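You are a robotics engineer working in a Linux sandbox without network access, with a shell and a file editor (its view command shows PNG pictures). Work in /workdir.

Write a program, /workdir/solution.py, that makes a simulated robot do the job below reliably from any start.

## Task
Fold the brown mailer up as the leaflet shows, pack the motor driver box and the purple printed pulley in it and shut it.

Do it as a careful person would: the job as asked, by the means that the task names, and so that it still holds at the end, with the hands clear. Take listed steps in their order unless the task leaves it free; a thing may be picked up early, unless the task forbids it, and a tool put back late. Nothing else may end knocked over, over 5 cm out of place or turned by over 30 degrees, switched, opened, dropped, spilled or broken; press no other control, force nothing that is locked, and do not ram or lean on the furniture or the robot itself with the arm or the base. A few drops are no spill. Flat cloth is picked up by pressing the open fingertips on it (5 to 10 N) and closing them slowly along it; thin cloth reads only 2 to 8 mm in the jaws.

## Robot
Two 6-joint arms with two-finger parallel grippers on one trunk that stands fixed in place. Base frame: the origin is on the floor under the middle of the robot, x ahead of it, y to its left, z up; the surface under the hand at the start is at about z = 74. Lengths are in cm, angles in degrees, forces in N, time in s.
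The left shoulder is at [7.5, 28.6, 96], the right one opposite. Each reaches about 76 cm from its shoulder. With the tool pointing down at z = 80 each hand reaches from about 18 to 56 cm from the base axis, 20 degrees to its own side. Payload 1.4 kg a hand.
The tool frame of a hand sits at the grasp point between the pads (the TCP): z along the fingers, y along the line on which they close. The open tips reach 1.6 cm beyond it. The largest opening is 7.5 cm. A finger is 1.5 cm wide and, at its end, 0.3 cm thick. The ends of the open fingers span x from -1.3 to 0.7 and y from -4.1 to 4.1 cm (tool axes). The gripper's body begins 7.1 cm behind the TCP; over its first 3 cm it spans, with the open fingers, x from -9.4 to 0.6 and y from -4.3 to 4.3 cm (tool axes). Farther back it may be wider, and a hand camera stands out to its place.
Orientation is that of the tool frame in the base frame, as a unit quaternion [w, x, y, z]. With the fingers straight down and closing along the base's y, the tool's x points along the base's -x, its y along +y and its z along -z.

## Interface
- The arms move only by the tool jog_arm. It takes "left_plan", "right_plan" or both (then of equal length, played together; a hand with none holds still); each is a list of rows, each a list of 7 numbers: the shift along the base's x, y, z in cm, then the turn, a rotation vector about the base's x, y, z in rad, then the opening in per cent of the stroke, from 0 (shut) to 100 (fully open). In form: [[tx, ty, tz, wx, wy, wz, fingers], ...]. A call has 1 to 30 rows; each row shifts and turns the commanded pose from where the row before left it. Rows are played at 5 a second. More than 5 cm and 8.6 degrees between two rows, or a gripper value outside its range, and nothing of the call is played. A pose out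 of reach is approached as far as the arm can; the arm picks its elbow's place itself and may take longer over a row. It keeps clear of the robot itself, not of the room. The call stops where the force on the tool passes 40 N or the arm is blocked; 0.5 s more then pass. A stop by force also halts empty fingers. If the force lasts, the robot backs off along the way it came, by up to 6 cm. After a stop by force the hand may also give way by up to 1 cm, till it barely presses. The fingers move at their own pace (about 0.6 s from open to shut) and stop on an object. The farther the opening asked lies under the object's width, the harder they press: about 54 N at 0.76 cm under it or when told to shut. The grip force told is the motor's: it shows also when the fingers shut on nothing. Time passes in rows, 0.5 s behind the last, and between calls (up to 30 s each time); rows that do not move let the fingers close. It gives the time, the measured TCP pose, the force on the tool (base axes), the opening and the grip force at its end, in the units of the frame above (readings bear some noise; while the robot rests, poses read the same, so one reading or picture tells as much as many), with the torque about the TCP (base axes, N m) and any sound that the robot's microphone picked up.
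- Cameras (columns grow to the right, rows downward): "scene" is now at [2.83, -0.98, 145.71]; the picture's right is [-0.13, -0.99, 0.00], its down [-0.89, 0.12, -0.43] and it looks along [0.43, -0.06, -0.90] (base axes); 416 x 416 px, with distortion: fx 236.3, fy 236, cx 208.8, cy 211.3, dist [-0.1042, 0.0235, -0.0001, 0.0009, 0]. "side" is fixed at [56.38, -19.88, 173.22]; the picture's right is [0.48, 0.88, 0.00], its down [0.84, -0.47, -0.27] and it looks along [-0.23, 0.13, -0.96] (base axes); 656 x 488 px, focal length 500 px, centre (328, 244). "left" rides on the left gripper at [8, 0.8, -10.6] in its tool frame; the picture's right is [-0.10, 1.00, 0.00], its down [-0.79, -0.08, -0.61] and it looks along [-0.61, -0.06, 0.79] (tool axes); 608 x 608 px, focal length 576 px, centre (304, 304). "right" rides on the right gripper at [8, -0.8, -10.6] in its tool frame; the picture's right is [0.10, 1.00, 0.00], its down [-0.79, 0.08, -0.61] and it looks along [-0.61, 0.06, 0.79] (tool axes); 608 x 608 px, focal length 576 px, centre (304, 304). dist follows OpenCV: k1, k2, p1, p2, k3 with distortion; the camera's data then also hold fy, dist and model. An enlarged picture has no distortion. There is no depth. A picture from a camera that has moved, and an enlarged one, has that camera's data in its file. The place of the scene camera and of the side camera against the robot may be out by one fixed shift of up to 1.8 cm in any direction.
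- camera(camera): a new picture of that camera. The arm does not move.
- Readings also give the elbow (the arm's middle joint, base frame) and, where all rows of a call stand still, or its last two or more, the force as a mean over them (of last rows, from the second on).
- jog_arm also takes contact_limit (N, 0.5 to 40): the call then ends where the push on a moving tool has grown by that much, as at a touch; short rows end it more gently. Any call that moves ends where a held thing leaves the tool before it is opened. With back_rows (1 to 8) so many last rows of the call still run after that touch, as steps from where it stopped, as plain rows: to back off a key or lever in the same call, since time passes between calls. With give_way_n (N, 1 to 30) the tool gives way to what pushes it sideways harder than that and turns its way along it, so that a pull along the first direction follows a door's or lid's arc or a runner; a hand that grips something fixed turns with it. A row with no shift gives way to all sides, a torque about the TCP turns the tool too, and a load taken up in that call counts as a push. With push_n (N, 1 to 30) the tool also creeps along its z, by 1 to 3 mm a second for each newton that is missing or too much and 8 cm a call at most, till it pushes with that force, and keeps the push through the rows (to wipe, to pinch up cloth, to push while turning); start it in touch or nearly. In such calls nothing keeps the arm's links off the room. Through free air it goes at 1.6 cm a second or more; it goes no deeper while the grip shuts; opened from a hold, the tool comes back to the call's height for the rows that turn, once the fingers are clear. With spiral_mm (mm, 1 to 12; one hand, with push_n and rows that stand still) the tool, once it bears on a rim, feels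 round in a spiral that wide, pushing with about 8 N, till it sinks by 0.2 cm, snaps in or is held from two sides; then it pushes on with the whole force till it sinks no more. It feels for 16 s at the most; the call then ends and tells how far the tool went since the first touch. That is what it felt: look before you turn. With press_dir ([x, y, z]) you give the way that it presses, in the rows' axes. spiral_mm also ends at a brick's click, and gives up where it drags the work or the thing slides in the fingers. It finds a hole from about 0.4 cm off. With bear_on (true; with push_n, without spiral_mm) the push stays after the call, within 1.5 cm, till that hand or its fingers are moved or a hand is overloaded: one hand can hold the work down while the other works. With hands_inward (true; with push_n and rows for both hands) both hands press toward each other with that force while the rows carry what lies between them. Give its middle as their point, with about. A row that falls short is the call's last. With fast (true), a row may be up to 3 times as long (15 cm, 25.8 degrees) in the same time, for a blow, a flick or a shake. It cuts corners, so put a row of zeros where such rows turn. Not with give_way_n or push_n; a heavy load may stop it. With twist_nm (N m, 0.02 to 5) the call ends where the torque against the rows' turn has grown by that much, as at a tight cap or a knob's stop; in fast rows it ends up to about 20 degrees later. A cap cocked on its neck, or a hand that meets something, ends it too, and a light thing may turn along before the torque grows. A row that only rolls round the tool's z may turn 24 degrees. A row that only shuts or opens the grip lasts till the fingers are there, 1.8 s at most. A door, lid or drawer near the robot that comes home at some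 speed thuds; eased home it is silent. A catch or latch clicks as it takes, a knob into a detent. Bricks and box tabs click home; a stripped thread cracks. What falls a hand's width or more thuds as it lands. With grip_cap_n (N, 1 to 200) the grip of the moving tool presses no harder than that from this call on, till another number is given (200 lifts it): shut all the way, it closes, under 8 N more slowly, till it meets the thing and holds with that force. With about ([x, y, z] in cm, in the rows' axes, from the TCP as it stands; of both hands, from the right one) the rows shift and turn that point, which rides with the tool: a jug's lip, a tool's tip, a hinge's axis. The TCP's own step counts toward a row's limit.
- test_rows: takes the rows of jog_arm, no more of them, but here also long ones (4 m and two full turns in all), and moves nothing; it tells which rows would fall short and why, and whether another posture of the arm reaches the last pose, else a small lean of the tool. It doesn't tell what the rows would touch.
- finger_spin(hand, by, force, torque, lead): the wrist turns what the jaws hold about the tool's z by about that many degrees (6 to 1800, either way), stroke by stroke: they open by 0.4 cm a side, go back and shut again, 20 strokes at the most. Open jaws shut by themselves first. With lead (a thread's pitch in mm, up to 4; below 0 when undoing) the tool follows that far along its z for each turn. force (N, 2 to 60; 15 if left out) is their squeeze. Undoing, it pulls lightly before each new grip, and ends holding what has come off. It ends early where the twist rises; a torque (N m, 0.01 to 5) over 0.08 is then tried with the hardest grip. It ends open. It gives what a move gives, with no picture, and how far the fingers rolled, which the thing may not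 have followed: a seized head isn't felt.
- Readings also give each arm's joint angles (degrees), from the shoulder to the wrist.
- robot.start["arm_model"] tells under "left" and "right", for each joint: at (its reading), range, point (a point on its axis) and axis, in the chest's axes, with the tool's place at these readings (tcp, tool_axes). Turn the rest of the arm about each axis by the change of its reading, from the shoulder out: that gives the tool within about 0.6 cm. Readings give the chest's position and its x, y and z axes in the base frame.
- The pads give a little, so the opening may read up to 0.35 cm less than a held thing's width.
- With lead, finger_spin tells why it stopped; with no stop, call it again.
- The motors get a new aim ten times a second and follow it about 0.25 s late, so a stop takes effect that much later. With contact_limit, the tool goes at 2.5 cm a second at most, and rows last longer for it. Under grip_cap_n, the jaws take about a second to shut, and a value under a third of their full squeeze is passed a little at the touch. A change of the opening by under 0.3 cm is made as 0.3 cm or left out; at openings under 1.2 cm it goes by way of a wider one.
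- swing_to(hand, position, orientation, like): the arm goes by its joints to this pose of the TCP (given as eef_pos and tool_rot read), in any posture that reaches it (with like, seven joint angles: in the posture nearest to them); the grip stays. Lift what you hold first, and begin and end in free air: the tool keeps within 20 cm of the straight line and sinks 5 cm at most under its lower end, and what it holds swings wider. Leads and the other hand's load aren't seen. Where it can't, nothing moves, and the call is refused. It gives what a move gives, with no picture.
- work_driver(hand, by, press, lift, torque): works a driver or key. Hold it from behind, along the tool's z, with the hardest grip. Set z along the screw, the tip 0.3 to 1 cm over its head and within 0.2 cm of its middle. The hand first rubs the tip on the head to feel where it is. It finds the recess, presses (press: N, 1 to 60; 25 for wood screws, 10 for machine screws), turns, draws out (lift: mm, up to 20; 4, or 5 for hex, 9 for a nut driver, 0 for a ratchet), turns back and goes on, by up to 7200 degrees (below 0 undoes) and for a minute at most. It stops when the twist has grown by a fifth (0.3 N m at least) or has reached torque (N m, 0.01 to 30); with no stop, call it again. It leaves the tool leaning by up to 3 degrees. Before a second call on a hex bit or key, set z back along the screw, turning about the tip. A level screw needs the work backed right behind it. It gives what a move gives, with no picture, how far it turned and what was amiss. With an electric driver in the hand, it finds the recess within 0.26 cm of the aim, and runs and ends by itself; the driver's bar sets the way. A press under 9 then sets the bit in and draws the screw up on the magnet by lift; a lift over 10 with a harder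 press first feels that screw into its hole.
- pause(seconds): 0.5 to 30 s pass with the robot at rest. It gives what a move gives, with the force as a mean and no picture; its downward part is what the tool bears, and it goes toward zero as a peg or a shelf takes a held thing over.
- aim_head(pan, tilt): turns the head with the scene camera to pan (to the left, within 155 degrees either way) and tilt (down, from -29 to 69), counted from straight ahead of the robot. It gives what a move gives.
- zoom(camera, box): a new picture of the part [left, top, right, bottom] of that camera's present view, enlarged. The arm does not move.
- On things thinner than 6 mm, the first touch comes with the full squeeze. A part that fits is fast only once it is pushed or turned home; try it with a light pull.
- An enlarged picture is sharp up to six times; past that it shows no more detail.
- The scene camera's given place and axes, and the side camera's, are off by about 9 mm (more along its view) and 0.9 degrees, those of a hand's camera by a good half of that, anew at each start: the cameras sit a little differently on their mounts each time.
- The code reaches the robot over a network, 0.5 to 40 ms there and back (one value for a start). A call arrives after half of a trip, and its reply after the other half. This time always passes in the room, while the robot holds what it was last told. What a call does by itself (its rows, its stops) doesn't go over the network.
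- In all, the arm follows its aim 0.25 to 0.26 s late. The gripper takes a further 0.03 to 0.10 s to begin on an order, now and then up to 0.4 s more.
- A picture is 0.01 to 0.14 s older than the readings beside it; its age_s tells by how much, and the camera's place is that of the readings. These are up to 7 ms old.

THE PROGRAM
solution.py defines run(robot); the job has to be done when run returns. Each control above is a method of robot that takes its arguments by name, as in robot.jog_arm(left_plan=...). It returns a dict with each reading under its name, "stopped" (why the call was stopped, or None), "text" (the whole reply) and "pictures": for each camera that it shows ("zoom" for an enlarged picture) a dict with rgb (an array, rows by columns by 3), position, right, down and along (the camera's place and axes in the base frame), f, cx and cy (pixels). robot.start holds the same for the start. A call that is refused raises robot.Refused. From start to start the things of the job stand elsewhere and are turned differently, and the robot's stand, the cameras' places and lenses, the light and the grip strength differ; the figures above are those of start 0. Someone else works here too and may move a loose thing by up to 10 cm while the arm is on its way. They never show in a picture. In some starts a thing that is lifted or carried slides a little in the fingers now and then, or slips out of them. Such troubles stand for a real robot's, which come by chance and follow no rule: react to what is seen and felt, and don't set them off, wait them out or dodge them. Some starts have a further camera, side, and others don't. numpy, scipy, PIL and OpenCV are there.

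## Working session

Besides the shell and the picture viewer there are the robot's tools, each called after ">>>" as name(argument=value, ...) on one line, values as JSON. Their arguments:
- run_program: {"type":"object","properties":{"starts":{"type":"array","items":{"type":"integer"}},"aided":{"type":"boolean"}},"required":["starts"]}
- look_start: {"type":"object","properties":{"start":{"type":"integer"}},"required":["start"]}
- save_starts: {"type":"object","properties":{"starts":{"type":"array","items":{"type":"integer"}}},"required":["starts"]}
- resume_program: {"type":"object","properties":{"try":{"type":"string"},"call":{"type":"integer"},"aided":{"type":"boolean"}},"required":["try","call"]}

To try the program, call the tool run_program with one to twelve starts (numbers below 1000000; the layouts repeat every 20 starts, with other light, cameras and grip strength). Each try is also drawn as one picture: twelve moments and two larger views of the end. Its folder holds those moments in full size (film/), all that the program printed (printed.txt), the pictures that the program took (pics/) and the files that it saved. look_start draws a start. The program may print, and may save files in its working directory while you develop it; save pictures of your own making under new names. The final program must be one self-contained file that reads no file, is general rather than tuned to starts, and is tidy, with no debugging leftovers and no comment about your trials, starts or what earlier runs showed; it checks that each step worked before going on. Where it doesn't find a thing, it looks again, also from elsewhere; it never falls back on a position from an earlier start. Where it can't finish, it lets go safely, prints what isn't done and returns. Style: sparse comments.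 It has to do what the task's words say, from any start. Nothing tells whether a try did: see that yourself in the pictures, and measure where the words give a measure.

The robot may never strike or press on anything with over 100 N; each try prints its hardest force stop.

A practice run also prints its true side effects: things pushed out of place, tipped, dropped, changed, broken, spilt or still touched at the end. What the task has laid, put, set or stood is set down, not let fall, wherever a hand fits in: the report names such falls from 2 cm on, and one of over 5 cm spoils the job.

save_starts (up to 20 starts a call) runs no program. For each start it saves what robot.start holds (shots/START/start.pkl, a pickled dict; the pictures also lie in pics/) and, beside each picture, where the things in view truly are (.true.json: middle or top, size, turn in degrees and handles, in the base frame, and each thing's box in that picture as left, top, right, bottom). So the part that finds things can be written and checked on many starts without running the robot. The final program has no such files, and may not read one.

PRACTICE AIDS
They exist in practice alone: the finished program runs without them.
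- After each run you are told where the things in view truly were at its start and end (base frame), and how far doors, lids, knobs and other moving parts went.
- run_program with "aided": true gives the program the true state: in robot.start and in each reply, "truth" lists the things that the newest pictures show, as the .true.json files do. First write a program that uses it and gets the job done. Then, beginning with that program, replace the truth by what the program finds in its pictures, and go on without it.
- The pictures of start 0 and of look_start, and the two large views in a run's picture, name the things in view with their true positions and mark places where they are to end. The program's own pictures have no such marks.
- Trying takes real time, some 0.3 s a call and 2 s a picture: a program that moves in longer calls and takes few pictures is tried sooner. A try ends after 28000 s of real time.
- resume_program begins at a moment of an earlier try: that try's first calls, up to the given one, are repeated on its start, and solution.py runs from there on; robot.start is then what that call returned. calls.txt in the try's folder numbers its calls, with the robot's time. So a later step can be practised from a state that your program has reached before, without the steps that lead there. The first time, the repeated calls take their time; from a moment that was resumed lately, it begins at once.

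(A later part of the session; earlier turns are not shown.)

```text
truly, parts that move: brown mailer right inner wall turns from 90 (shut) to 0 (open) degrees: 0 at the start, 0 to 118.1 on the way, 99.3 at the end; brown mailer left inner wall turns from 90 (shut) to 0 (open) degrees: 0 at the start, 0 to 112.8 on the way, 99.1 at the end; brown mailer right wall top turns from 90 (shut) to 0 (open) degrees: 0 at the start, -0.2 to 99.4 on the way, 79.9 at the end; brown mailer left front ear turns from 90 (shut) to 0 (open) degrees: -0 at the start, -0 to 160.8 on the way, 89.5 at the end; brown mailer left wall top turns from 90 (shut) to 0 (open) degrees: 0 at the start, 0 to 99 on the way, 80.1 at the end; brown mailer left outer wall turns from 90 (shut) to 0 (open) degrees: -0 at the start, -0.5 to 90.4 on the way, 89.6 at the end; brown mailer right outer wall turns from 90 (shut) to 0 (open) degrees: -0 at the start, -0 to 90.4 on the way, 89.6 at the end; brown mailer right back ear turns from 90 (shut) to 0 (open) degrees: 0 at the start, -47.5 to 153.9 on the way, 89.5 at the end
The mailer is folded, packed and shut.

start 233: the program ran to its end; ended at 567 s after 396 calls; force stops 0; side effects: none; picture: runs/119_start233/film.png
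truly, at the start (base frame, cm): brown mailer middle [36.7, -3.3, 74.1], turned -75.0 degrees; motor driver box middle [48.5, 26.4, 74.9], turned -156.0 degrees; brown mailer inside top [37.1, -3.2, 74.3], turned -75.0 degrees; purple printed pulley middle [49.4, -30.6, 74.8], turned 177.0 degrees; brown mailer right front ear middle [31.7, -16.4, 74.1], turned to -0.0 degrees (shut 90.0, open 0.0); brown mailer left front ear middle [25.9, 5.6, 74.1], turned to -0.0 degrees (shut 90.0, open 0.0); brown mailer front wall middle [28.7, -5.4, 74.1], turned to 0.0 degrees (shut 90.0, open 0.0); brown mailer left wall top middle [32.8, 11.8, 74.1], turned to 0.0 degrees (shut 90.0, open 0.0); brown mailer left outer wall middle [33.7, 8.6, 74.1], turned to -0.0 degrees (shut 90.0, open 0.0); brown mailer left inner wall middle [32.0, 14.9, 74.1], turned to 0.0 degrees (shut 90.0, open 0.0); brown mailer right outer wall middle [39.8, -15.2, 74.1], turned to -0.0 degrees (shut 90.0, open 0.0); brown mailer right wall top middle [40.7, -18.4, 74.1], turned to 0.0 degrees (shut 90.0, open 0.0); brown mailer right inner wall middle [41.5, -21.5, 74.1], turned to 0.0 degrees (shut 90.0, open 0.0); brown mailer left back ear middle [41.8, 9.7, 74.1], turned to 0.0 degrees (shut 90.0, open 0.0); brown mailer right back ear middle [47.5, -12.3, 74.1], turned to 0.0 degrees (shut 90.0, open 0.0); brown mailer back wall middle [44.8, -1.2, 74.1], turned to -0.0 degrees (shut 90.0, open 0.0)
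truly, at the end (base frame, cm): brown mailer middle [35.1, 0.2, 74.1], turned -91.0 degrees; motor driver box middle [36.3, 3.7, 75.2], turned 179.0 degrees; brown mailer inside top [35.5, 0.2, 74.3], turned -91.0 degrees; purple printed pulley middle [35.5, -3.3, 75.1], turned 178.0 degrees; brown mailer left wall top middle [35.2, 9.3, 80.1], turned to 81.1 degrees (shut 90.0, open 0.0); brown mailer right wall top middle [34.9, -8.8, 80.1], turned to 80.8 degrees (shut 90.0, open 0.0); brown mailer left front ear middle [32.2, 9.3, 77.0], turned to 89.5 degrees (shut 90.0, open 0.0); brown mailer left outer wall middle [35.2, 9.6, 77.1], turned to 89.6 degrees (shut 90.0, open 0.0); brown mailer right front ear middle [31.9, -8.7, 77.0], turned to 89.5 degrees (shut 90.0, open 0.0); brown mailer right outer wall middle [34.9, -9.1, 77.1], turned to 89.6 degrees (shut 90.0, open 0.0); brown mailer left inner wall middle [35.2, 8.9, 77.3], turned to 98.1 degrees (shut 90.0, open 0.0); brown mailer left lid wing middle [35.3, 8.5, 77.7], turned to 89.0 degrees (shut 90.0, open 0.0); brown mailer right inner wall middle [34.9, -8.4, 77.3], turned to 98.5 degrees (shut 90.0, open 0.0); brown mailer right lid wing middle [35.0, -8.0, 77.7], turned to 89.0 degrees (shut 90.0, open 0.0); brown mailer left back ear middle [38.2, 9.2, 76.9], turned to 89.5 degrees (shut 90.0, open 0.0); brown mailer right back ear middle [37.9, -8.8, 76.9], turned to 89.5 degrees (shut 90.0, open 0.0)
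truly, parts that move: brown mailer right front ear turns from 90 (shut) to 0 (open) degrees: -0 at the start, -0 to 161.5 on the way, 89.5 at the end; brown mailer left front ear turns from 90 (shut) to 0 (open) degrees: -0 at the start, -0 to 163.4 on the way, 89.5 at the end; brown mailer front wall turns from 90 (shut) to 0 (open) degrees: 0 at the start, 0 to 89.8 on the way, 89.3 at the end; brown mailer left wall top turns from 90 (shut) to 0 (open) degrees: 0 at the start, -0.2 to 99.4 on the way, 81.1 at the end; brown mailer left outer wall turns from 90 (shut) to 0 (open) degrees: -0 at the start, -0 to 90.4 on the way, 89.6 at the end; brown mailer left inner wall turns from 90 (shut) to 0 (open) degrees: 0 at the start, 0 to 109.8 on the way, 98.1 at the end; brown mailer right outer wall turns from 90 (shut) to 0 (open) degrees: -0 at the start, -0.3 to 90.4 on the way, 89.6 at the end; brown mailer right wall top turns from 90 (shut) to 0 (open) degrees: 0 at the start, 0 to 99.5 on the way, 80.8 at the end
The mailer is folded, packed and shut.

start 234: the program ran to its end; ended at 549 s after 385 calls; force stops 0; side effects: none; picture: runs/119_start234/film.png
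truly, at the start (base frame, cm): brown mailer middle [39.6, 1.4, 74.1], turned -73.0 degrees; motor driver box middle [48.8, 35.6, 74.9], turned -36.0 degrees; brown mailer inside top [39.9, 1.5, 74.3], turned -73.0 degrees; purple printed pulley middle [54.1, -23.8, 74.8], turned -164.0 degrees; brown mailer front wall middle [31.6, -1.0, 74.1], turned to 0.0 degrees (shut 90.0, open 0.0); brown mailer right front ear middle [35.0, -11.9, 74.1], turned to -0.0 degrees (shut 90.0, open 0.0); brown mailer right outer wall middle [43.1, -10.4, 74.1], turned to -0.0 degrees (shut 90.0, open 0.0); brown mailer left front ear middle [28.4, 9.9, 74.1], turned to -0.0 degrees (shut 90.0, open 0.0); brown mailer right wall top middle [44.0, -13.6, 74.1], turned to 0.0 degrees (shut 90.0, open 0.0); brown mailer right inner wall middle [45.0, -16.7, 74.1], turned to 0.0 degrees (shut 90.0, open 0.0); brown mailer left outer wall middle [36.0, 13.1, 74.1], turned to -0.0 degrees (shut 90.0, open 0.0); brown mailer back wall middle [47.6, 3.8, 74.1], turned to -0.0 degrees (shut 90.0, open 0.0); brown mailer right back ear middle [50.7, -7.2, 74.1], turned to 0.0 degrees (shut 90.0, open 0.0); brown mailer left wall top middle [35.1, 16.3, 74.1], turned to 0.0 degrees (shut 90.0, open 0.0); brown mailer left inner wall middle [34.1, 19.4, 74.1], turned to 0.0 degrees (shut 90.0, open 0.0); brown mailer left back ear middle [44.2, 14.6, 74.1], turned to 0.0 degrees (shut 90.0, open 0.0)
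truly, at the end (base frame, cm): brown mailer middle [35.1, 0.9, 74.1], turned -90.0 degrees; motor driver box middle [36.2, 4.6, 75.2], turned 1.0 degrees; brown mailer inside top [35.5, 0.9, 74.3], turned -90.0 degrees; purple printed pulley middle [35.8, -2.7, 75.1], turned -172.0 degrees; brown mailer left wall top middle [35.1, 9.9, 80.1], turned to 79.9 degrees (shut 90.0, open 0.0); brown mailer right wall top middle [35.1, -8.1, 80.1], turned to 80.7 degrees (shut 90.0, open 0.0); brown mailer left front ear middle [32.0, 9.9, 77.0], turned to 89.5 degrees (shut 90.0, open 0.0); brown mailer left outer wall middle [35.1, 10.2, 77.1], turned to 89.6 degrees (shut 90.0, open 0.0); brown mailer right front ear middle [32.0, -8.1, 77.0], turned to 89.5 degrees (shut 90.0, open 0.0); brown mailer left inner wall middle [35.1, 9.5, 77.3], turned to 99.3 degrees (shut 90.0, open 0.0); brown mailer right outer wall middle [35.1, -8.5, 77.1], turned to 89.6 degrees (shut 90.0, open 0.0); brown mailer left lid wing middle [35.1, 9.1, 77.7], turned to 90.5 degrees (shut 90.0, open 0.0); brown mailer right inner wall middle [35.1, -7.7, 77.3], turned to 98.5 degrees (shut 90.0, open 0.0); brown mailer left back ear middle [38.0, 9.9, 76.9], turned to 89.5 degrees (shut 90.0, open 0.0); brown mailer right lid wing middle [35.1, -7.3, 77.7], turned to 89.0 degrees (shut 90.0, open 0.0); brown mailer right back ear middle [38.0, -8.1, 76.9], turned to 89.5 degrees (shut 90.0, open 0.0)
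truly, parts that move: brown mailer front wall turns from 90 (shut) to 0 (open) degrees: 0 at the start, 0 to 89.8 on the way, 89.2 at the end; brown mailer right front ear turns from 90 (shut) to 0 (open) degrees: -0 at the start, -0 to 161.9 on the way, 89.5 at the end; brown mailer right outer wall turns from 90 (shut) to 0 (open) degrees: -0 at the start, -0 to 90.4 on the way, 89.6 at the end; brown mailer left front ear turns from 90 (shut) to 0 (open) degrees: -0 at the start, -0 to 162.4 on the way, 89.5 at the end; brown mailer right wall top turns from 90 (shut) to 0 (open) degrees: 0 at the start, -0.1 to 99.6 on the way, 80.7 at the end; brown mailer right inner wall turns from 90 (shut) to 0 (open) degrees: 0 at the start, 0 to 111 on the way, 98.5 at the end; brown mailer left outer wall turns from 90 (shut) to 0 (open) degrees: -0 at the start, -0.4 to 90.4 on the way, 89.6 at the end; brown mailer back wall turns from 90 (shut) to 0 (open) degrees: -0 at the start, -0 to 155.4 on the way, 91.2 at the end
The mailer is folded, packed and shut.

start 235: the program ran to its end; ended at 548 s after 383 calls; force stops 0; side effects: none; picture: runs/119_start235/film.png
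truly, at the start (base frame, cm): brown mailer middle [39.2, -10.5, 74.1], turned -90.0 degrees; motor driver box middle [55.6, 24.6, 74.9], turned -13.0 degrees; brown mailer inside top [39.6, -10.5, 74.3], turned -90.0 degrees; purple printed pulley middle [57.1, -39.5, 74.8], turned 163.0 degrees; brown mailer left inner wall middle [39.2, 8.4, 74.1], turned to 0.0 degrees (shut 90.0, open 0.0); brown mailer left wall top middle [39.2, 5.1, 74.1], turned to 0.0 degrees (shut 90.0, open 0.0); brown mailer left front ear middle [31.0, 0.9, 74.1], turned to -0.0 degrees (shut 90.0, open 0.0); brown mailer left outer wall middle [39.2, 1.8, 74.1], turned to -0.0 degrees (shut 90.0, open 0.0); brown mailer left back ear middle [47.4, 0.9, 74.1], turned to 0.0 degrees (shut 90.0, open 0.0); brown mailer front wall middle [30.9, -10.5, 74.1], turned to 0.0 degrees (shut 90.0, open 0.0); brown mailer back wall middle [47.5, -10.4, 74.1], turned to -0.0 degrees (shut 90.0, open 0.0); brown mailer left lid wing middle [55.8, -0.1, 74.1], turned to 0.0 degrees (shut 90.0, open 0.0); brown mailer right inner wall middle [39.2, -29.3, 74.1], turned to 0.0 degrees (shut 90.0, open 0.0); brown mailer lid middle [55.7, -10.4, 74.1], turned to -0.0 degrees (shut 90.0, open 0.0); brown mailer right front ear middle [31.0, -21.8, 74.1], turned to -0.0 degrees (shut 90.0, open 0.0); brown mailer right wall top middle [39.2, -26.0, 74.1], turned to 0.0 degrees (shut 90.0, open 0.0)
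truly, at the end (base frame, cm): brown mailer middle [35.1, 0.3, 74.1], turned -90.0 degrees; motor driver box middle [36.3, 4.0, 75.2], turned 0.0 degrees; brown mailer inside top [35.5, 0.3, 74.3], turned -90.0 degrees; purple printed pulley middle [35.1, -3.0, 75.1], turned 180.0 degrees; brown mailer left wall top middle [35.1, 9.4, 80.1], turned to 81.6 degrees (shut 90.0, open 0.0); brown mailer right wall top middle [35.2, -8.7, 80.1], turned to 78.6 degrees (shut 90.0, open 0.0); brown mailer left front ear middle [32.0, 9.3, 77.0], turned to 89.5 degrees (shut 90.0, open 0.0); brown mailer left outer wall middle [35.0, 9.7, 77.1], turned to 89.6 degrees (shut 90.0, open 0.0); brown mailer right front ear middle [32.1, -8.7, 77.0], turned to 89.5 degrees (shut 90.0, open 0.0); brown mailer right outer wall middle [35.2, -9.0, 77.1], turned to 89.6 degrees (shut 90.0, open 0.0); brown mailer left inner wall middle [35.1, 9.0, 77.3], turned to 97.6 degrees (shut 90.0, open 0.0); brown mailer left lid wing middle [35.2, 8.5, 77.7], turned to 90.9 degrees (shut 90.0, open 0.0); brown mailer right inner wall middle [35.1, -8.3, 77.3], turned to 100.5 degrees (shut 90.0, open 0.0); brown mailer right lid wing middle [35.2, -7.9, 77.7], turned to 89.0 degrees (shut 90.0, open 0.0); brown mailer left back ear middle [38.0, 9.4, 76.9], turned to 89.5 degrees (shut 90.0, open 0.0); brown mailer right back ear middle [38.1, -8.7, 76.9], turned to 89.5 degrees (shut 90.0, open 0.0)
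truly, parts that move: brown mailer left inner wall turns from 90 (shut) to 0 (open) degrees: 0 at the start, 0 to 108.5 on the way, 97.6 at the end; brown mailer left wall top turns from 90 (shut) to 0 (open) degrees: 0 at the start, -0.2 to 99.4 on the way, 81.6 at the end; brown mailer left front ear turns from 90 (shut) to 0 (open) degrees: -0 at the start, -0 to 164.6 on the way, 89.5 at the end; brown mailer left outer wall turns from 90 (shut) to 0 (open) degrees: -0 at the start, -0 to 90.4 on the way, 89.6 at the end; brown mailer left back ear turns from 90 (shut) to 0 (open) degrees: 0 at the start, -46 to 151 on the way, 89.5 at the end; brown mailer front wall turns from 90 (shut) to 0 (open) degrees: 0 at the start, 0 to 90.1 on the way, 89.3 at the end; brown mailer back wall turns from 90 (shut) to 0 (open) degrees: -0 at the start, -0 to 154.4 on the way, 91.1 at the end; brown mailer left lid wing turns from 90 (shut) to 0 (open) degrees: 0 at the start, -0.5 to 168.6 on the way, 90.9 at the end
The mailer is folded, packed and shut.

start 236: the program ran to its end; ended at 578 s after 406 calls; force stops 0; side effects: none; picture: runs/119_start236/film.png
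truly, at the start (base frame, cm): brown mailer middle [34.7, 5.8, 74.1], turned -69.0 degrees; motor driver box middle [45.6, 35.2, 74.9], turned 73.0 degrees; brown mailer inside top [35.0, 5.9, 74.3], turned -69.0 degrees; purple printed pulley middle [45.8, -22.9, 74.8], turned -166.0 degrees; brown mailer right front ear middle [31.0, -7.8, 74.1], turned to -0.0 degrees (shut 90.0, open 0.0); brown mailer right outer wall middle [39.0, -5.7, 74.1], turned to -0.0 degrees (shut 90.0, open 0.0); brown mailer right wall top middle [40.2, -8.8, 74.1], turned to 0.0 degrees (shut 90.0, open 0.0); brown mailer right inner wall middle [41.4, -11.8, 74.1], turned to 0.0 degrees (shut 90.0, open 0.0); brown mailer front wall middle [26.9, 2.8, 74.1], turned to 0.0 degrees (shut 90.0, open 0.0); brown mailer right back ear middle [46.4, -1.9, 74.1], turned to 0.0 degrees (shut 90.0, open 0.0); brown mailer back wall middle [42.5, 8.8, 74.1], turned to -0.0 degrees (shut 90.0, open 0.0); brown mailer left front ear middle [22.9, 13.5, 74.1], turned to -0.0 degrees (shut 90.0, open 0.0); brown mailer right lid wing middle [53.9, 2.0, 74.1], turned to 0.0 degrees (shut 90.0, open 0.0); napkin middle [54.6, 53.8, 76.2], its own corners [[44.9, 55.8, 75.0], [49.1, 45.5, 74.1], [51.6, 47.0, 74.1], [65.3, 63.4, 74.1]], 23% lying open; brown mailer left outer wall middle [30.3, 17.3, 74.1], turned to -0.0 degrees (shut 90.0, open 0.0); brown mailer lid middle [50.1, 11.7, 74.1], turned to -0.0 degrees (shut 90.0, open 0.0)
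truly, at the end (base frame, cm): brown mailer middle [32.7, 0.6, 74.1], turned -88.0 degrees; motor driver box middle [33.7, 4.2, 75.2], turned 0.0 degrees; brown mailer inside top [33.1, 0.6, 74.3], turned -88.0 degrees; teal t-shirt middle [56.9, -42.0, 77.5], its own corners (two of the hem, then the upper outer ends) [[48.8, -41.5, 74.2], [56.4, -39.7, 74.1], [58.5, -51.8, 74.1], [50.8, -34.7, 74.3]], the middle of its top edge [66.1, -47.3, 74.2], 17% lying open; brown mailer left wall top middle [32.4, 9.6, 80.1], turned to 81.0 degrees (shut 90.0, open 0.0); brown mailer right wall top middle [33.0, -8.4, 80.1], turned to 80.2 degrees (shut 90.0, open 0.0); brown mailer left front ear middle [29.4, 9.5, 77.0], turned to 89.5 degrees (shut 90.0, open 0.0); brown mailer left outer wall middle [32.4, 9.9, 77.1], turned to 89.6 degrees (shut 90.0, open 0.0); brown mailer right front ear middle [30.0, -8.5, 77.0], turned to 89.5 degrees (shut 90.0, open 0.0); brown mailer right outer wall middle [33.0, -8.8, 77.1], turned to 89.6 degrees (shut 90.0, open 0.0); brown mailer left inner wall middle [32.4, 9.2, 77.3], turned to 98.2 degrees (shut 90.0, open 0.0); brown mailer right inner wall middle [33.0, -8.0, 77.3], turned to 99.0 degrees (shut 90.0, open 0.0); brown mailer left lid wing middle [32.5, 8.8, 77.7], turned to 89.0 degrees (shut 90.0, open 0.0); brown mailer right lid wing middle [33.1, -7.6, 77.7], turned to 89.0 degrees (shut 90.0, open 0.0); brown mailer left back ear middle [35.4, 9.7, 76.9], turned to 89.5 degrees (shut 90.0, open 0.0); napkin middle [54.6, 53.8, 76.2], its own corners [[44.9, 55.8, 75.0], [49.1, 45.5, 74.1], [51.6, 47.0, 74.1], [65.3, 63.4, 74.1]], 23% lying open
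truly, parts that move: brown mailer right front ear turns from 90 (shut) to 0 (open) degrees: -0 at the start, -0 to 163.1 on the way, 89.5 at the end; brown mailer right outer wall turns from 90 (shut) to 0 (open) degrees: -0 at the start, -0 to 90.4 on the way, 89.6 at the end; brown mailer right wall top turns from 90 (shut) to 0 (open) degrees: 0 at the start, -0.2 to 99.4 on the way, 80.2 at the end; brown mailer right inner wall turns from 90 (shut) to 0 (open) degrees: 0 at the start, 0 to 110.2 on the way, 99 at the end; brown mailer front wall turns from 90 (shut) to 0 (open) degrees: 0 at the start, 0 to 89.7 on the way, 89.3 at the end; brown mailer right back ear turns from 90 (shut) to 0 (open) degrees: 0 at the start, -49.5 to 152.7 on the way, 89.5 at the end; brown mailer back wall turns from 90 (shut) to 0 (open) degrees: -0 at the start, -0 to 155.6 on the way, 91.1 at the end; brown mailer left front ear turns from 90 (shut) to 0 (open) degrees: -0 at the start, -0 to 163.1 on the way, 89.5 at the end
The mailer is folded, packed and shut.

start 237: the program ran to its end; ended at 570 s after 390 calls; force stops 0; side effects: none; picture: runs/119_start237/film.png
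truly, at the start (base frame, cm): brown mailer middle [30.2, -12.8, 74.1], turned -88.0 degrees; motor driver box middle [39.1, 21.2, 74.9], turned -29.0 degrees; brown mailer inside top [30.6, -12.8, 74.3], turned -88.0 degrees; purple printed pulley middle [46.4, -39.6, 74.8], turned 173.0 degrees; brown mailer left wall top middle [29.7, 2.8, 74.1], turned to 0.0 degrees (shut 90.0, open 0.0); brown mailer left inner wall middle [29.6, 6.0, 74.1], turned to 0.0 degrees (shut 90.0, open 0.0); brown mailer left outer wall middle [29.8, -0.5, 74.1], turned to -0.0 degrees (shut 90.0, open 0.0); brown mailer right inner wall middle [30.8, -31.6, 74.1], turned to 0.0 degrees (shut 90.0, open 0.0); brown mailer left front ear middle [21.6, -1.7, 74.1], turned to -0.0 degrees (shut 90.0, open 0.0); brown mailer right wall top middle [30.7, -28.4, 74.1], turned to 0.0 degrees (shut 90.0, open 0.0); brown mailer right back ear middle [38.8, -23.9, 74.1], turned to 0.0 degrees (shut 90.0, open 0.0); brown mailer left back ear middle [38.0, -1.1, 74.1], turned to 0.0 degrees (shut 90.0, open 0.0); brown mailer right outer wall middle [30.6, -25.1, 74.1], turned to -0.0 degrees (shut 90.0, open 0.0); brown mailer right lid wing middle [47.1, -22.6, 74.1], turned to 0.0 degrees (shut 90.0, open 0.0); brown mailer front wall middle [21.9, -13.1, 74.1], turned to 0.0 degrees (shut 90.0, open 0.0); brown mailer right front ear middle [22.4, -24.4, 74.1], turned to -0.0 degrees (shut 90.0, open 0.0)
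truly, at the end (base frame, cm): brown mailer middle [35.5, 0.0, 74.1], turned -91.0 degrees; motor driver box middle [36.4, 3.7, 75.2], turned 0.0 degrees; brown mailer inside top [35.9, 0.0, 74.3], turned -91.0 degrees; purple printed pulley middle [35.8, -3.6, 75.1], turned -179.0 degrees; napkin middle [54.6, 38.8, 76.2], its own corners [[44.9, 40.8, 75.0], [49.1, 30.5, 74.1], [51.6, 31.9, 74.1], [65.3, 48.3, 74.1]], 23% lying open; brown mailer left wall top middle [35.7, 9.0, 80.1], turned to 79.9 degrees (shut 90.0, open 0.0); brown mailer right wall top middle [35.3, -9.0, 80.1], turned to 81.1 degrees (shut 90.0, open 0.0); brown mailer left front ear middle [32.7, 9.1, 77.0], turned to 89.5 degrees (shut 90.0, open 0.0); brown mailer left outer wall middle [35.7, 9.4, 77.1], turned to 89.6 degrees (shut 90.0, open 0.0); brown mailer right front ear middle [32.3, -8.9, 77.0], turned to 89.5 degrees (shut 90.0, open 0.0); brown mailer right outer wall middle [35.3, -9.3, 77.1], turned to 89.6 degrees (shut 90.0, open 0.0); brown mailer left inner wall middle [35.7, 8.7, 77.3], turned to 99.3 degrees (shut 90.0, open 0.0); brown mailer left lid wing middle [35.8, 8.2, 77.7], turned to 90.0 degrees (shut 90.0, open 0.0); brown mailer right inner wall middle [35.3, -8.6, 77.3], turned to 98.1 degrees (shut 90.0, open 0.0); brown mailer left back ear middle [38.7, 9.0, 76.9], turned to 89.5 degrees (shut 90.0, open 0.0); brown mailer right lid wing middle [35.4, -8.2, 77.7], turned to 89.0 degrees (shut 90.0, open 0.0)
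truly, parts that move: brown mailer left wall top turns from 90 (shut) to 0 (open) degrees: 0 at the start, -0.2 to 99.5 on the way, 79.9 at the end; brown mailer left inner wall turns from 90 (shut) to 0 (open) degrees: 0 at the start, 0 to 107.7 on the way, 99.3 at the end; brown mailer left outer wall turns from 90 (shut) to 0 (open) degrees: -0 at the start, -0 to 90.4 on the way, 89.6 at the end; brown mailer right inner wall turns from 90 (shut) to 0 (open) degrees: 0 at the start, 0 to 111.4 on the way, 98.1 at the end; brown mailer left front ear turns from 90 (shut) to 0 (open) degrees: -0 at the start, -0 to 164.2 on the way, 89.5 at the end; brown mailer right wall top turns from 90 (shut) to 0 (open) degrees: 0 at the start, 0 to 99.1 on the way, 81.1 at the end; brown mailer right back ear turns from 90 (shut) to 0 (open) degrees: 0 at the start, -48 to 156.3 on the way, 89.5 at the end; brown mailer left back ear turns from 90 (shut) to 0 (open) degrees: 0 at the start, -48 to 156.8 on the way, 89.5 at the end
The mailer is folded, packed and shut.

start 238: the program ran to its end; ended at 591 s after 414 calls; force stops 0; side effects: none; picture: runs/119_start238/film.png
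truly, at the start (base frame, cm): brown mailer middle [32.0, -2.1, 74.1], turned -119.0 degrees; motor driver box middle [41.3, 27.0, 74.9], turned -141.0 degrees; brown mailer inside top [32.3, -2.3, 74.3], turned -119.0 degrees; purple printed pulley middle [44.2, -35.9, 74.8], turned -170.0 degrees; brown mailer left front ear middle [30.4, 11.8, 74.1], turned to -0.0 degrees (shut 90.0, open 0.0); brown mailer right back ear middle [33.6, -16.0, 74.1], turned to 0.0 degrees (shut 90.0, open 0.0); brown mailer right lid wing middle [41.4, -19.3, 74.1], turned to 0.0 degrees (shut 90.0, open 0.0); brown mailer left outer wall middle [38.0, 8.6, 74.1], turned to -0.0 degrees (shut 90.0, open 0.0); brown mailer left wall top middle [39.6, 11.5, 74.1], turned to 0.0 degrees (shut 90.0, open 0.0); brown mailer left inner wall middle [41.2, 14.3, 74.1], turned to 0.0 degrees (shut 90.0, open 0.0); brown mailer right outer wall middle [25.9, -12.8, 74.1], turned to -0.0 degrees (shut 90.0, open 0.0); brown mailer right wall top middle [24.3, -15.7, 74.1], turned to 0.0 degrees (shut 90.0, open 0.0); brown mailer front wall middle [24.7, 2.0, 74.1], turned to 0.0 degrees (shut 90.0, open 0.0); brown mailer back wall middle [39.3, -6.2, 74.1], turned to -0.0 degrees (shut 90.0, open 0.0); brown mailer right inner wall middle [22.8, -18.5, 74.1], turned to 0.0 degrees (shut 90.0, open 0.0); brown mailer lid middle [46.4, -10.2, 74.1], turned to -0.0 degrees (shut 90.0, open 0.0)
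truly, at the end (base frame, cm): brown mailer middle [34.8, -0.7, 74.1], turned -90.0 degrees; motor driver box middle [35.6, 3.1, 75.2], turned -180.0 degrees; brown mailer inside top [35.2, -0.7, 74.3], turned -90.0 degrees; purple printed pulley middle [35.1, -3.9, 75.1], turned -156.0 degrees; napkin middle [54.6, 43.8, 76.2], its own corners [[44.9, 45.8, 75.0], [49.1, 35.5, 74.1], [51.6, 36.9, 74.1], [65.3, 53.3, 74.1]], 23% lying open; brown mailer right wall top middle [34.8, -9.7, 80.1], turned to 79.6 degrees (shut 90.0, open 0.0); brown mailer right front ear middle [31.7, -9.7, 77.0], turned to 89.5 degrees (shut 90.0, open 0.0); brown mailer left wall top middle [34.9, 8.3, 80.1], turned to 80.2 degrees (shut 90.0, open 0.0); brown mailer right outer wall middle [34.8, -10.1, 77.1], turned to 89.6 degrees (shut 90.0, open 0.0); brown mailer right inner wall middle [34.8, -9.4, 77.3], turned to 99.6 degrees (shut 90.0, open 0.0); brown mailer left front ear middle [31.8, 8.3, 77.0], turned to 89.5 degrees (shut 90.0, open 0.0); brown mailer right lid wing middle [34.9, -8.9, 77.7], turned to 89.0 degrees (shut 90.0, open 0.0); teal t-shirt middle [56.9, -52.0, 77.5], its own corners (two of the hem, then the upper outer ends) [[48.8, -51.6, 74.2], [56.4, -49.7, 74.1], [58.5, -61.9, 74.1], [50.8, -44.7, 74.3]], the middle of its top edge [66.1, -57.3, 74.2], 17% lying open; brown mailer left outer wall middle [34.9, 8.6, 77.1], turned to 89.6 degrees (shut 90.0, open 0.0); brown mailer right back ear middle [37.8, -9.7, 76.9], turned to 89.5 degrees (shut 90.0, open 0.0); brown mailer left inner wall middle [34.9, 7.9, 77.3], turned to 99.0 degrees (shut 90.0, open 0.0)
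truly, parts that move: brown mailer left front ear turns from 90 (shut) to 0 (open) degrees: -0 at the start, -0 to 161.9 on the way, 89.5 at the end; brown mailer right back ear turns from 90 (shut) to 0 (open) degrees: 0 at the start, -47.3 to 160.9 on the way, 89.5 at the end; brown mailer right lid wing turns from 90 (shut) to 0 (open) degrees: 0 at the start, -18.4 to 167.1 on the way, 89 at the end; brown mailer left outer wall turns from 90 (shut) to 0 (open) degrees: -0 at the start, -0 to 90.4 on the way, 89.6 at the end; brown mailer left wall top turns from 90 (shut) to 0 (open) degrees: 0 at the start, -0.2 to 99.4 on the way, 80.2 at the end; brown mailer left inner wall turns from 90 (shut) to 0 (open) degrees: 0 at the start, 0 to 104.8 on the way, 99 at the end; brown mailer right outer wall turns from 90 (shut) to 0 (open) degrees: -0 at the start, -0.5 to 90.4 on the way, 89.6 at the end; brown mailer right wall top turns from 90 (shut) to 0 (open) degrees: 0 at the start, 0 to 99.3 on the way, 79.6 at the end
The mailer is folded, packed and shut.

start 239: the program ran to its end; ended at 536 s after 384 calls; force stops 0; side effects: none; picture: runs/119_start239/film.png
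truly, at the start (base frame, cm): brown mailer middle [33.7, -4.8, 74.1], turned -75.0 degrees; motor driver box middle [44.7, 31.3, 74.9], turned 139.0 degrees; brown mailer inside top [34.1, -4.7, 74.3], turned -75.0 degrees; purple printed pulley middle [50.4, -27.6, 74.8], turned 144.0 degrees; brown mailer left inner wall middle [28.9, 13.4, 74.1], turned to 0.0 degrees (shut 90.0, open 0.0); brown mailer left wall top middle [29.7, 10.3, 74.1], turned to 0.0 degrees (shut 90.0, open 0.0); brown mailer left back ear middle [38.8, 8.3, 74.1], turned to 0.0 degrees (shut 90.0, open 0.0); brown mailer left outer wall middle [30.6, 7.1, 74.1], turned to -0.0 degrees (shut 90.0, open 0.0); brown mailer left lid wing middle [47.1, 9.5, 74.1], turned to 0.0 degrees (shut 90.0, open 0.0); brown mailer left front ear middle [22.9, 4.2, 74.1], turned to -0.0 degrees (shut 90.0, open 0.0); brown mailer back wall middle [41.8, -2.6, 74.1], turned to -0.0 degrees (shut 90.0, open 0.0); brown mailer lid middle [49.7, -0.6, 74.1], turned to -0.0 degrees (shut 90.0, open 0.0); brown mailer front wall middle [25.6, -6.9, 74.1], turned to 0.0 degrees (shut 90.0, open 0.0); brown mailer tuck flap middle [57.3, 1.4, 74.1], turned to -0.0 degrees (shut 90.0, open 0.0); brown mailer right back ear middle [44.5, -13.7, 74.1], turned to 0.0 degrees (shut 90.0, open 0.0); brown mailer right lid wing middle [52.4, -10.6, 74.1], turned to 0.0 degrees (shut 90.0, open 0.0)
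truly, at the end (base frame, cm): brown mailer middle [34.4, 1.4, 74.1], turned -89.0 degrees; motor driver box middle [35.4, 5.2, 75.2], turned -177.0 degrees; brown mailer inside top [34.8, 1.4, 74.3], turned -89.0 degrees; purple printed pulley middle [34.9, -2.2, 75.1], turned 144.0 degrees; brown mailer left wall top middle [34.2, 10.5, 80.1], turned to 80.8 degrees (shut 90.0, open 0.0); brown mailer left front ear middle [31.1, 10.4, 77.0], turned to 89.5 degrees (shut 90.0, open 0.0); brown mailer left outer wall middle [34.2, 10.8, 77.1], turned to 89.6 degrees (shut 90.0, open 0.0); brown mailer right wall top middle [34.6, -7.6, 80.1], turned to 80.2 degrees (shut 90.0, open 0.0); brown mailer left inner wall middle [34.2, 10.1, 77.3], turned to 98.5 degrees (shut 90.0, open 0.0); brown mailer left lid wing middle [34.3, 9.7, 77.7], turned to 89.0 degrees (shut 90.0, open 0.0); brown mailer right front ear middle [31.5, -7.6, 77.0], turned to 89.5 degrees (shut 90.0, open 0.0); brown mailer right outer wall middle [34.6, -7.9, 77.1], turned to 89.6 degrees (shut 90.0, open 0.0); brown mailer left back ear middle [37.2, 10.5, 76.9], turned to 89.5 degrees (shut 90.0, open 0.0); brown mailer right inner wall middle [34.5, -7.2, 77.3], turned to 99.0 degrees (shut 90.0, open 0.0); brown mailer right lid wing middle [34.6, -6.8, 77.7], turned to 89.0 degrees (shut 90.0, open 0.0); brown mailer right back ear middle [37.5, -7.5, 76.9], turned to 89.5 degrees (shut 90.0, open 0.0)
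truly, parts that move: brown mailer left inner wall turns from 90 (shut) to 0 (open) degrees: 0 at the start, 0 to 109.5 on the way, 98.5 at the end; brown mailer left wall top turns from 90 (shut) to 0 (open) degrees: 0 at the start, 0 to 99.4 on the way, 80.8 at the end; brown mailer left back ear turns from 90 (shut) to 0 (open) degrees: 0 at the start, -49.1 to 156.9 on the way, 89.5 at the end; brown mailer left outer wall turns from 90 (shut) to 0 (open) degrees: -0 at the start, -0.6 to 90.4 on the way, 89.6 at the end; brown mailer left lid wing turns from 90 (shut) to 0 (open) degrees: 0 at the start, -18.2 to 166.9 on the way, 89 at the end; brown mailer left front ear turns from 90 (shut) to 0 (open) degrees: -0 at the start, -0 to 162.5 on the way, 89.5 at the end; brown mailer back wall turns from 90 (shut) to 0 (open) degrees: -0 at the start, -0 to 155.4 on the way, 91.2 at the end; brown mailer lid turns from 90 (shut) to 0 (open) degrees: -0 at the start, -1.9 to 91.3 on the way, 91.3 at the end
The mailer is folded, packed and shut.
```

```bash
cd /workdir; cmp final.py solution.py && echo same; cp final.py dev/final_run119.py; ls runs/119_start230 runs/119_start230/film; for k in 230 231 232 233 234 235 236 237 238 239; do echo "== $k: $(cat runs/119_start$k/printed.txt | tr '\n' '|' | cut -c1-200)"; done; cat dev/sheet.py
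```

```text
same
runs/119_start230:
calls.txt
film
film.png
pics
printed.txt
solution.py

runs/119_start230/film:
00_0s.png
01_21s.png
02_48s.png
03_73s.png
04_99s.png
05_128s.png
06_173s.png
07_214s.png
08_268s.png
09_336s.png
10_443s.png
11_544s.png
== 230: The mailer is folded, packed and shut.|
== 231: The mailer is folded, packed and shut.|
== 232: The mailer is folded, packed and shut.|
== 233: The mailer is folded, packed and shut.|
== 234: The mailer is folded, packed and shut.|
== 235: The mailer is folded, packed and shut.|
== 236: The mailer is folded, packed and shut.|
== 237: The mailer is folded, packed and shut.|
== 238: The mailer is folded, packed and shut.|
== 239: The mailer is folded, packed and shut.|
import sys,glob,cv2,numpy as np,os
# usage: sheet.py cols size files/globs...
cols,size=int(sys.argv[1]),int(sys.argv[2])
fs=[f for g in sys.argv[3:] for f in sorted(glob.glob(g))]
rows=(len(fs)+cols-1)//cols
W=np.zeros((rows*size,cols*size,3),np.uint8)
for i,f in enumerate(fs):
    im=cv2.imread(f); k=size/max(im.shape[:2]); im=cv2.resize(im,None,fx=k,fy=k,interpolation=cv2.INTER_AREA if k<1 else cv2.INTER_CUBIC)[:size,:size]
    g=float(os.environ.get('G',1))
    if g!=1: im=(255*(im/255)**(1/g)).astype(np.uint8)
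    cv2.putText(im,os.path.basename(f)[:-4],(3,im.shape[0]-5),0,0.45,(255,0,0),1,cv2.LINE_AA)
    W[i//cols*size:i//cols*size+im.shape[0],i%cols*size:i%cols*size+im.shape[1]]=im
cv2.imwrite('/workdir/v/a.png',W); print(len(fs),W.shape)
```

View /workdir/runs/119_start238/film.png

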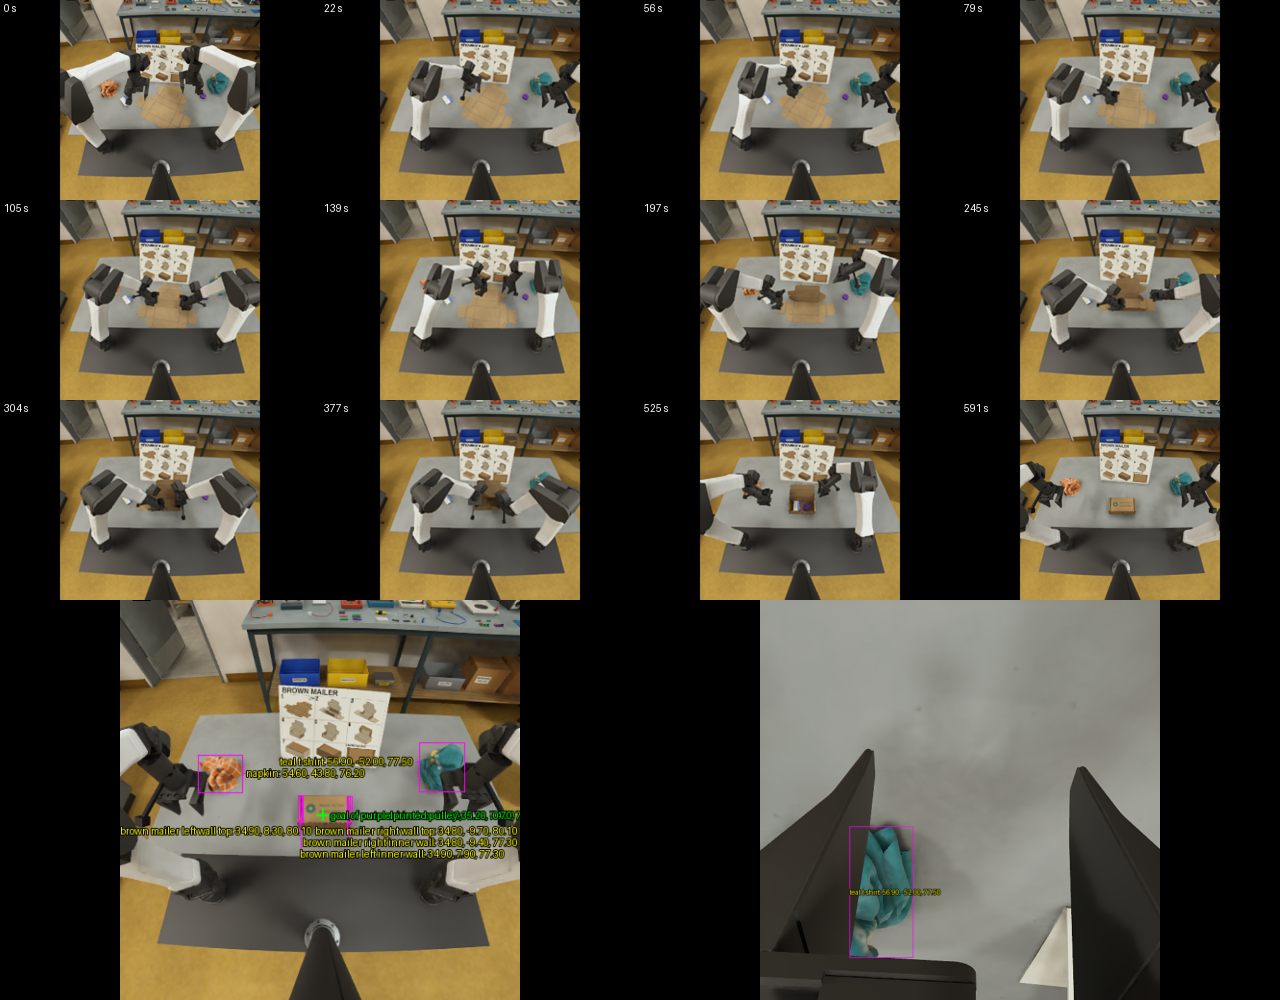

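```bash
cd /workdir; for k in 230 231 232 233 234 235 236 237 238 239; do ls runs/119_start$k/pics/*.png | tail -6 | xargs -n1 basename | tr '\n' ' '; echo; done; tail -8 runs/119_start230/calls.txt | cut -c1-150
```

```text
421_zoom.png 422_zoom.png 424_zoom.png 428_left.png 429_zoom.png 430_zoom.png 
432_zoom.png 433_zoom.png 435_zoom.png 439_left.png 440_zoom.png 441_zoom.png 
432_zoom.png 433_zoom.png 435_zoom.png 440_right.png 441_zoom.png 442_zoom.png 
431_zoom.png 432_zoom.png 434_zoom.png 439_left.png 440_zoom.png 441_zoom.png 
419_zoom.png 420_zoom.png 423_zoom.png 427_right.png 428_zoom.png 429_zoom.png 
417_zoom.png 418_zoom.png 420_zoom.png 424_left.png 425_zoom.png 426_zoom.png 
441_zoom.png 442_zoom.png 444_zoom.png 448_right.png 449_zoom.png 450_zoom.png 
424_zoom.png 425_zoom.png 428_zoom.png 432_left.png 433_zoom.png 434_zoom.png 
450_zoom.png 451_zoom.png 453_zoom.png 458_left.png 459_zoom.png 460_zoom.png 
419_zoom.png 420_zoom.png 422_zoom.png 426_right.png 427_zoom.png 428_zoom.png 
379 532.1 s zoom
380 535.0 s jog_arm
381 535.9 s jog_arm
382 539.7 s jog_arm
383 539.7 s camera
384 539.7 s zoom
385 540.4 s zoom
386 544.4 s jog_arm
```

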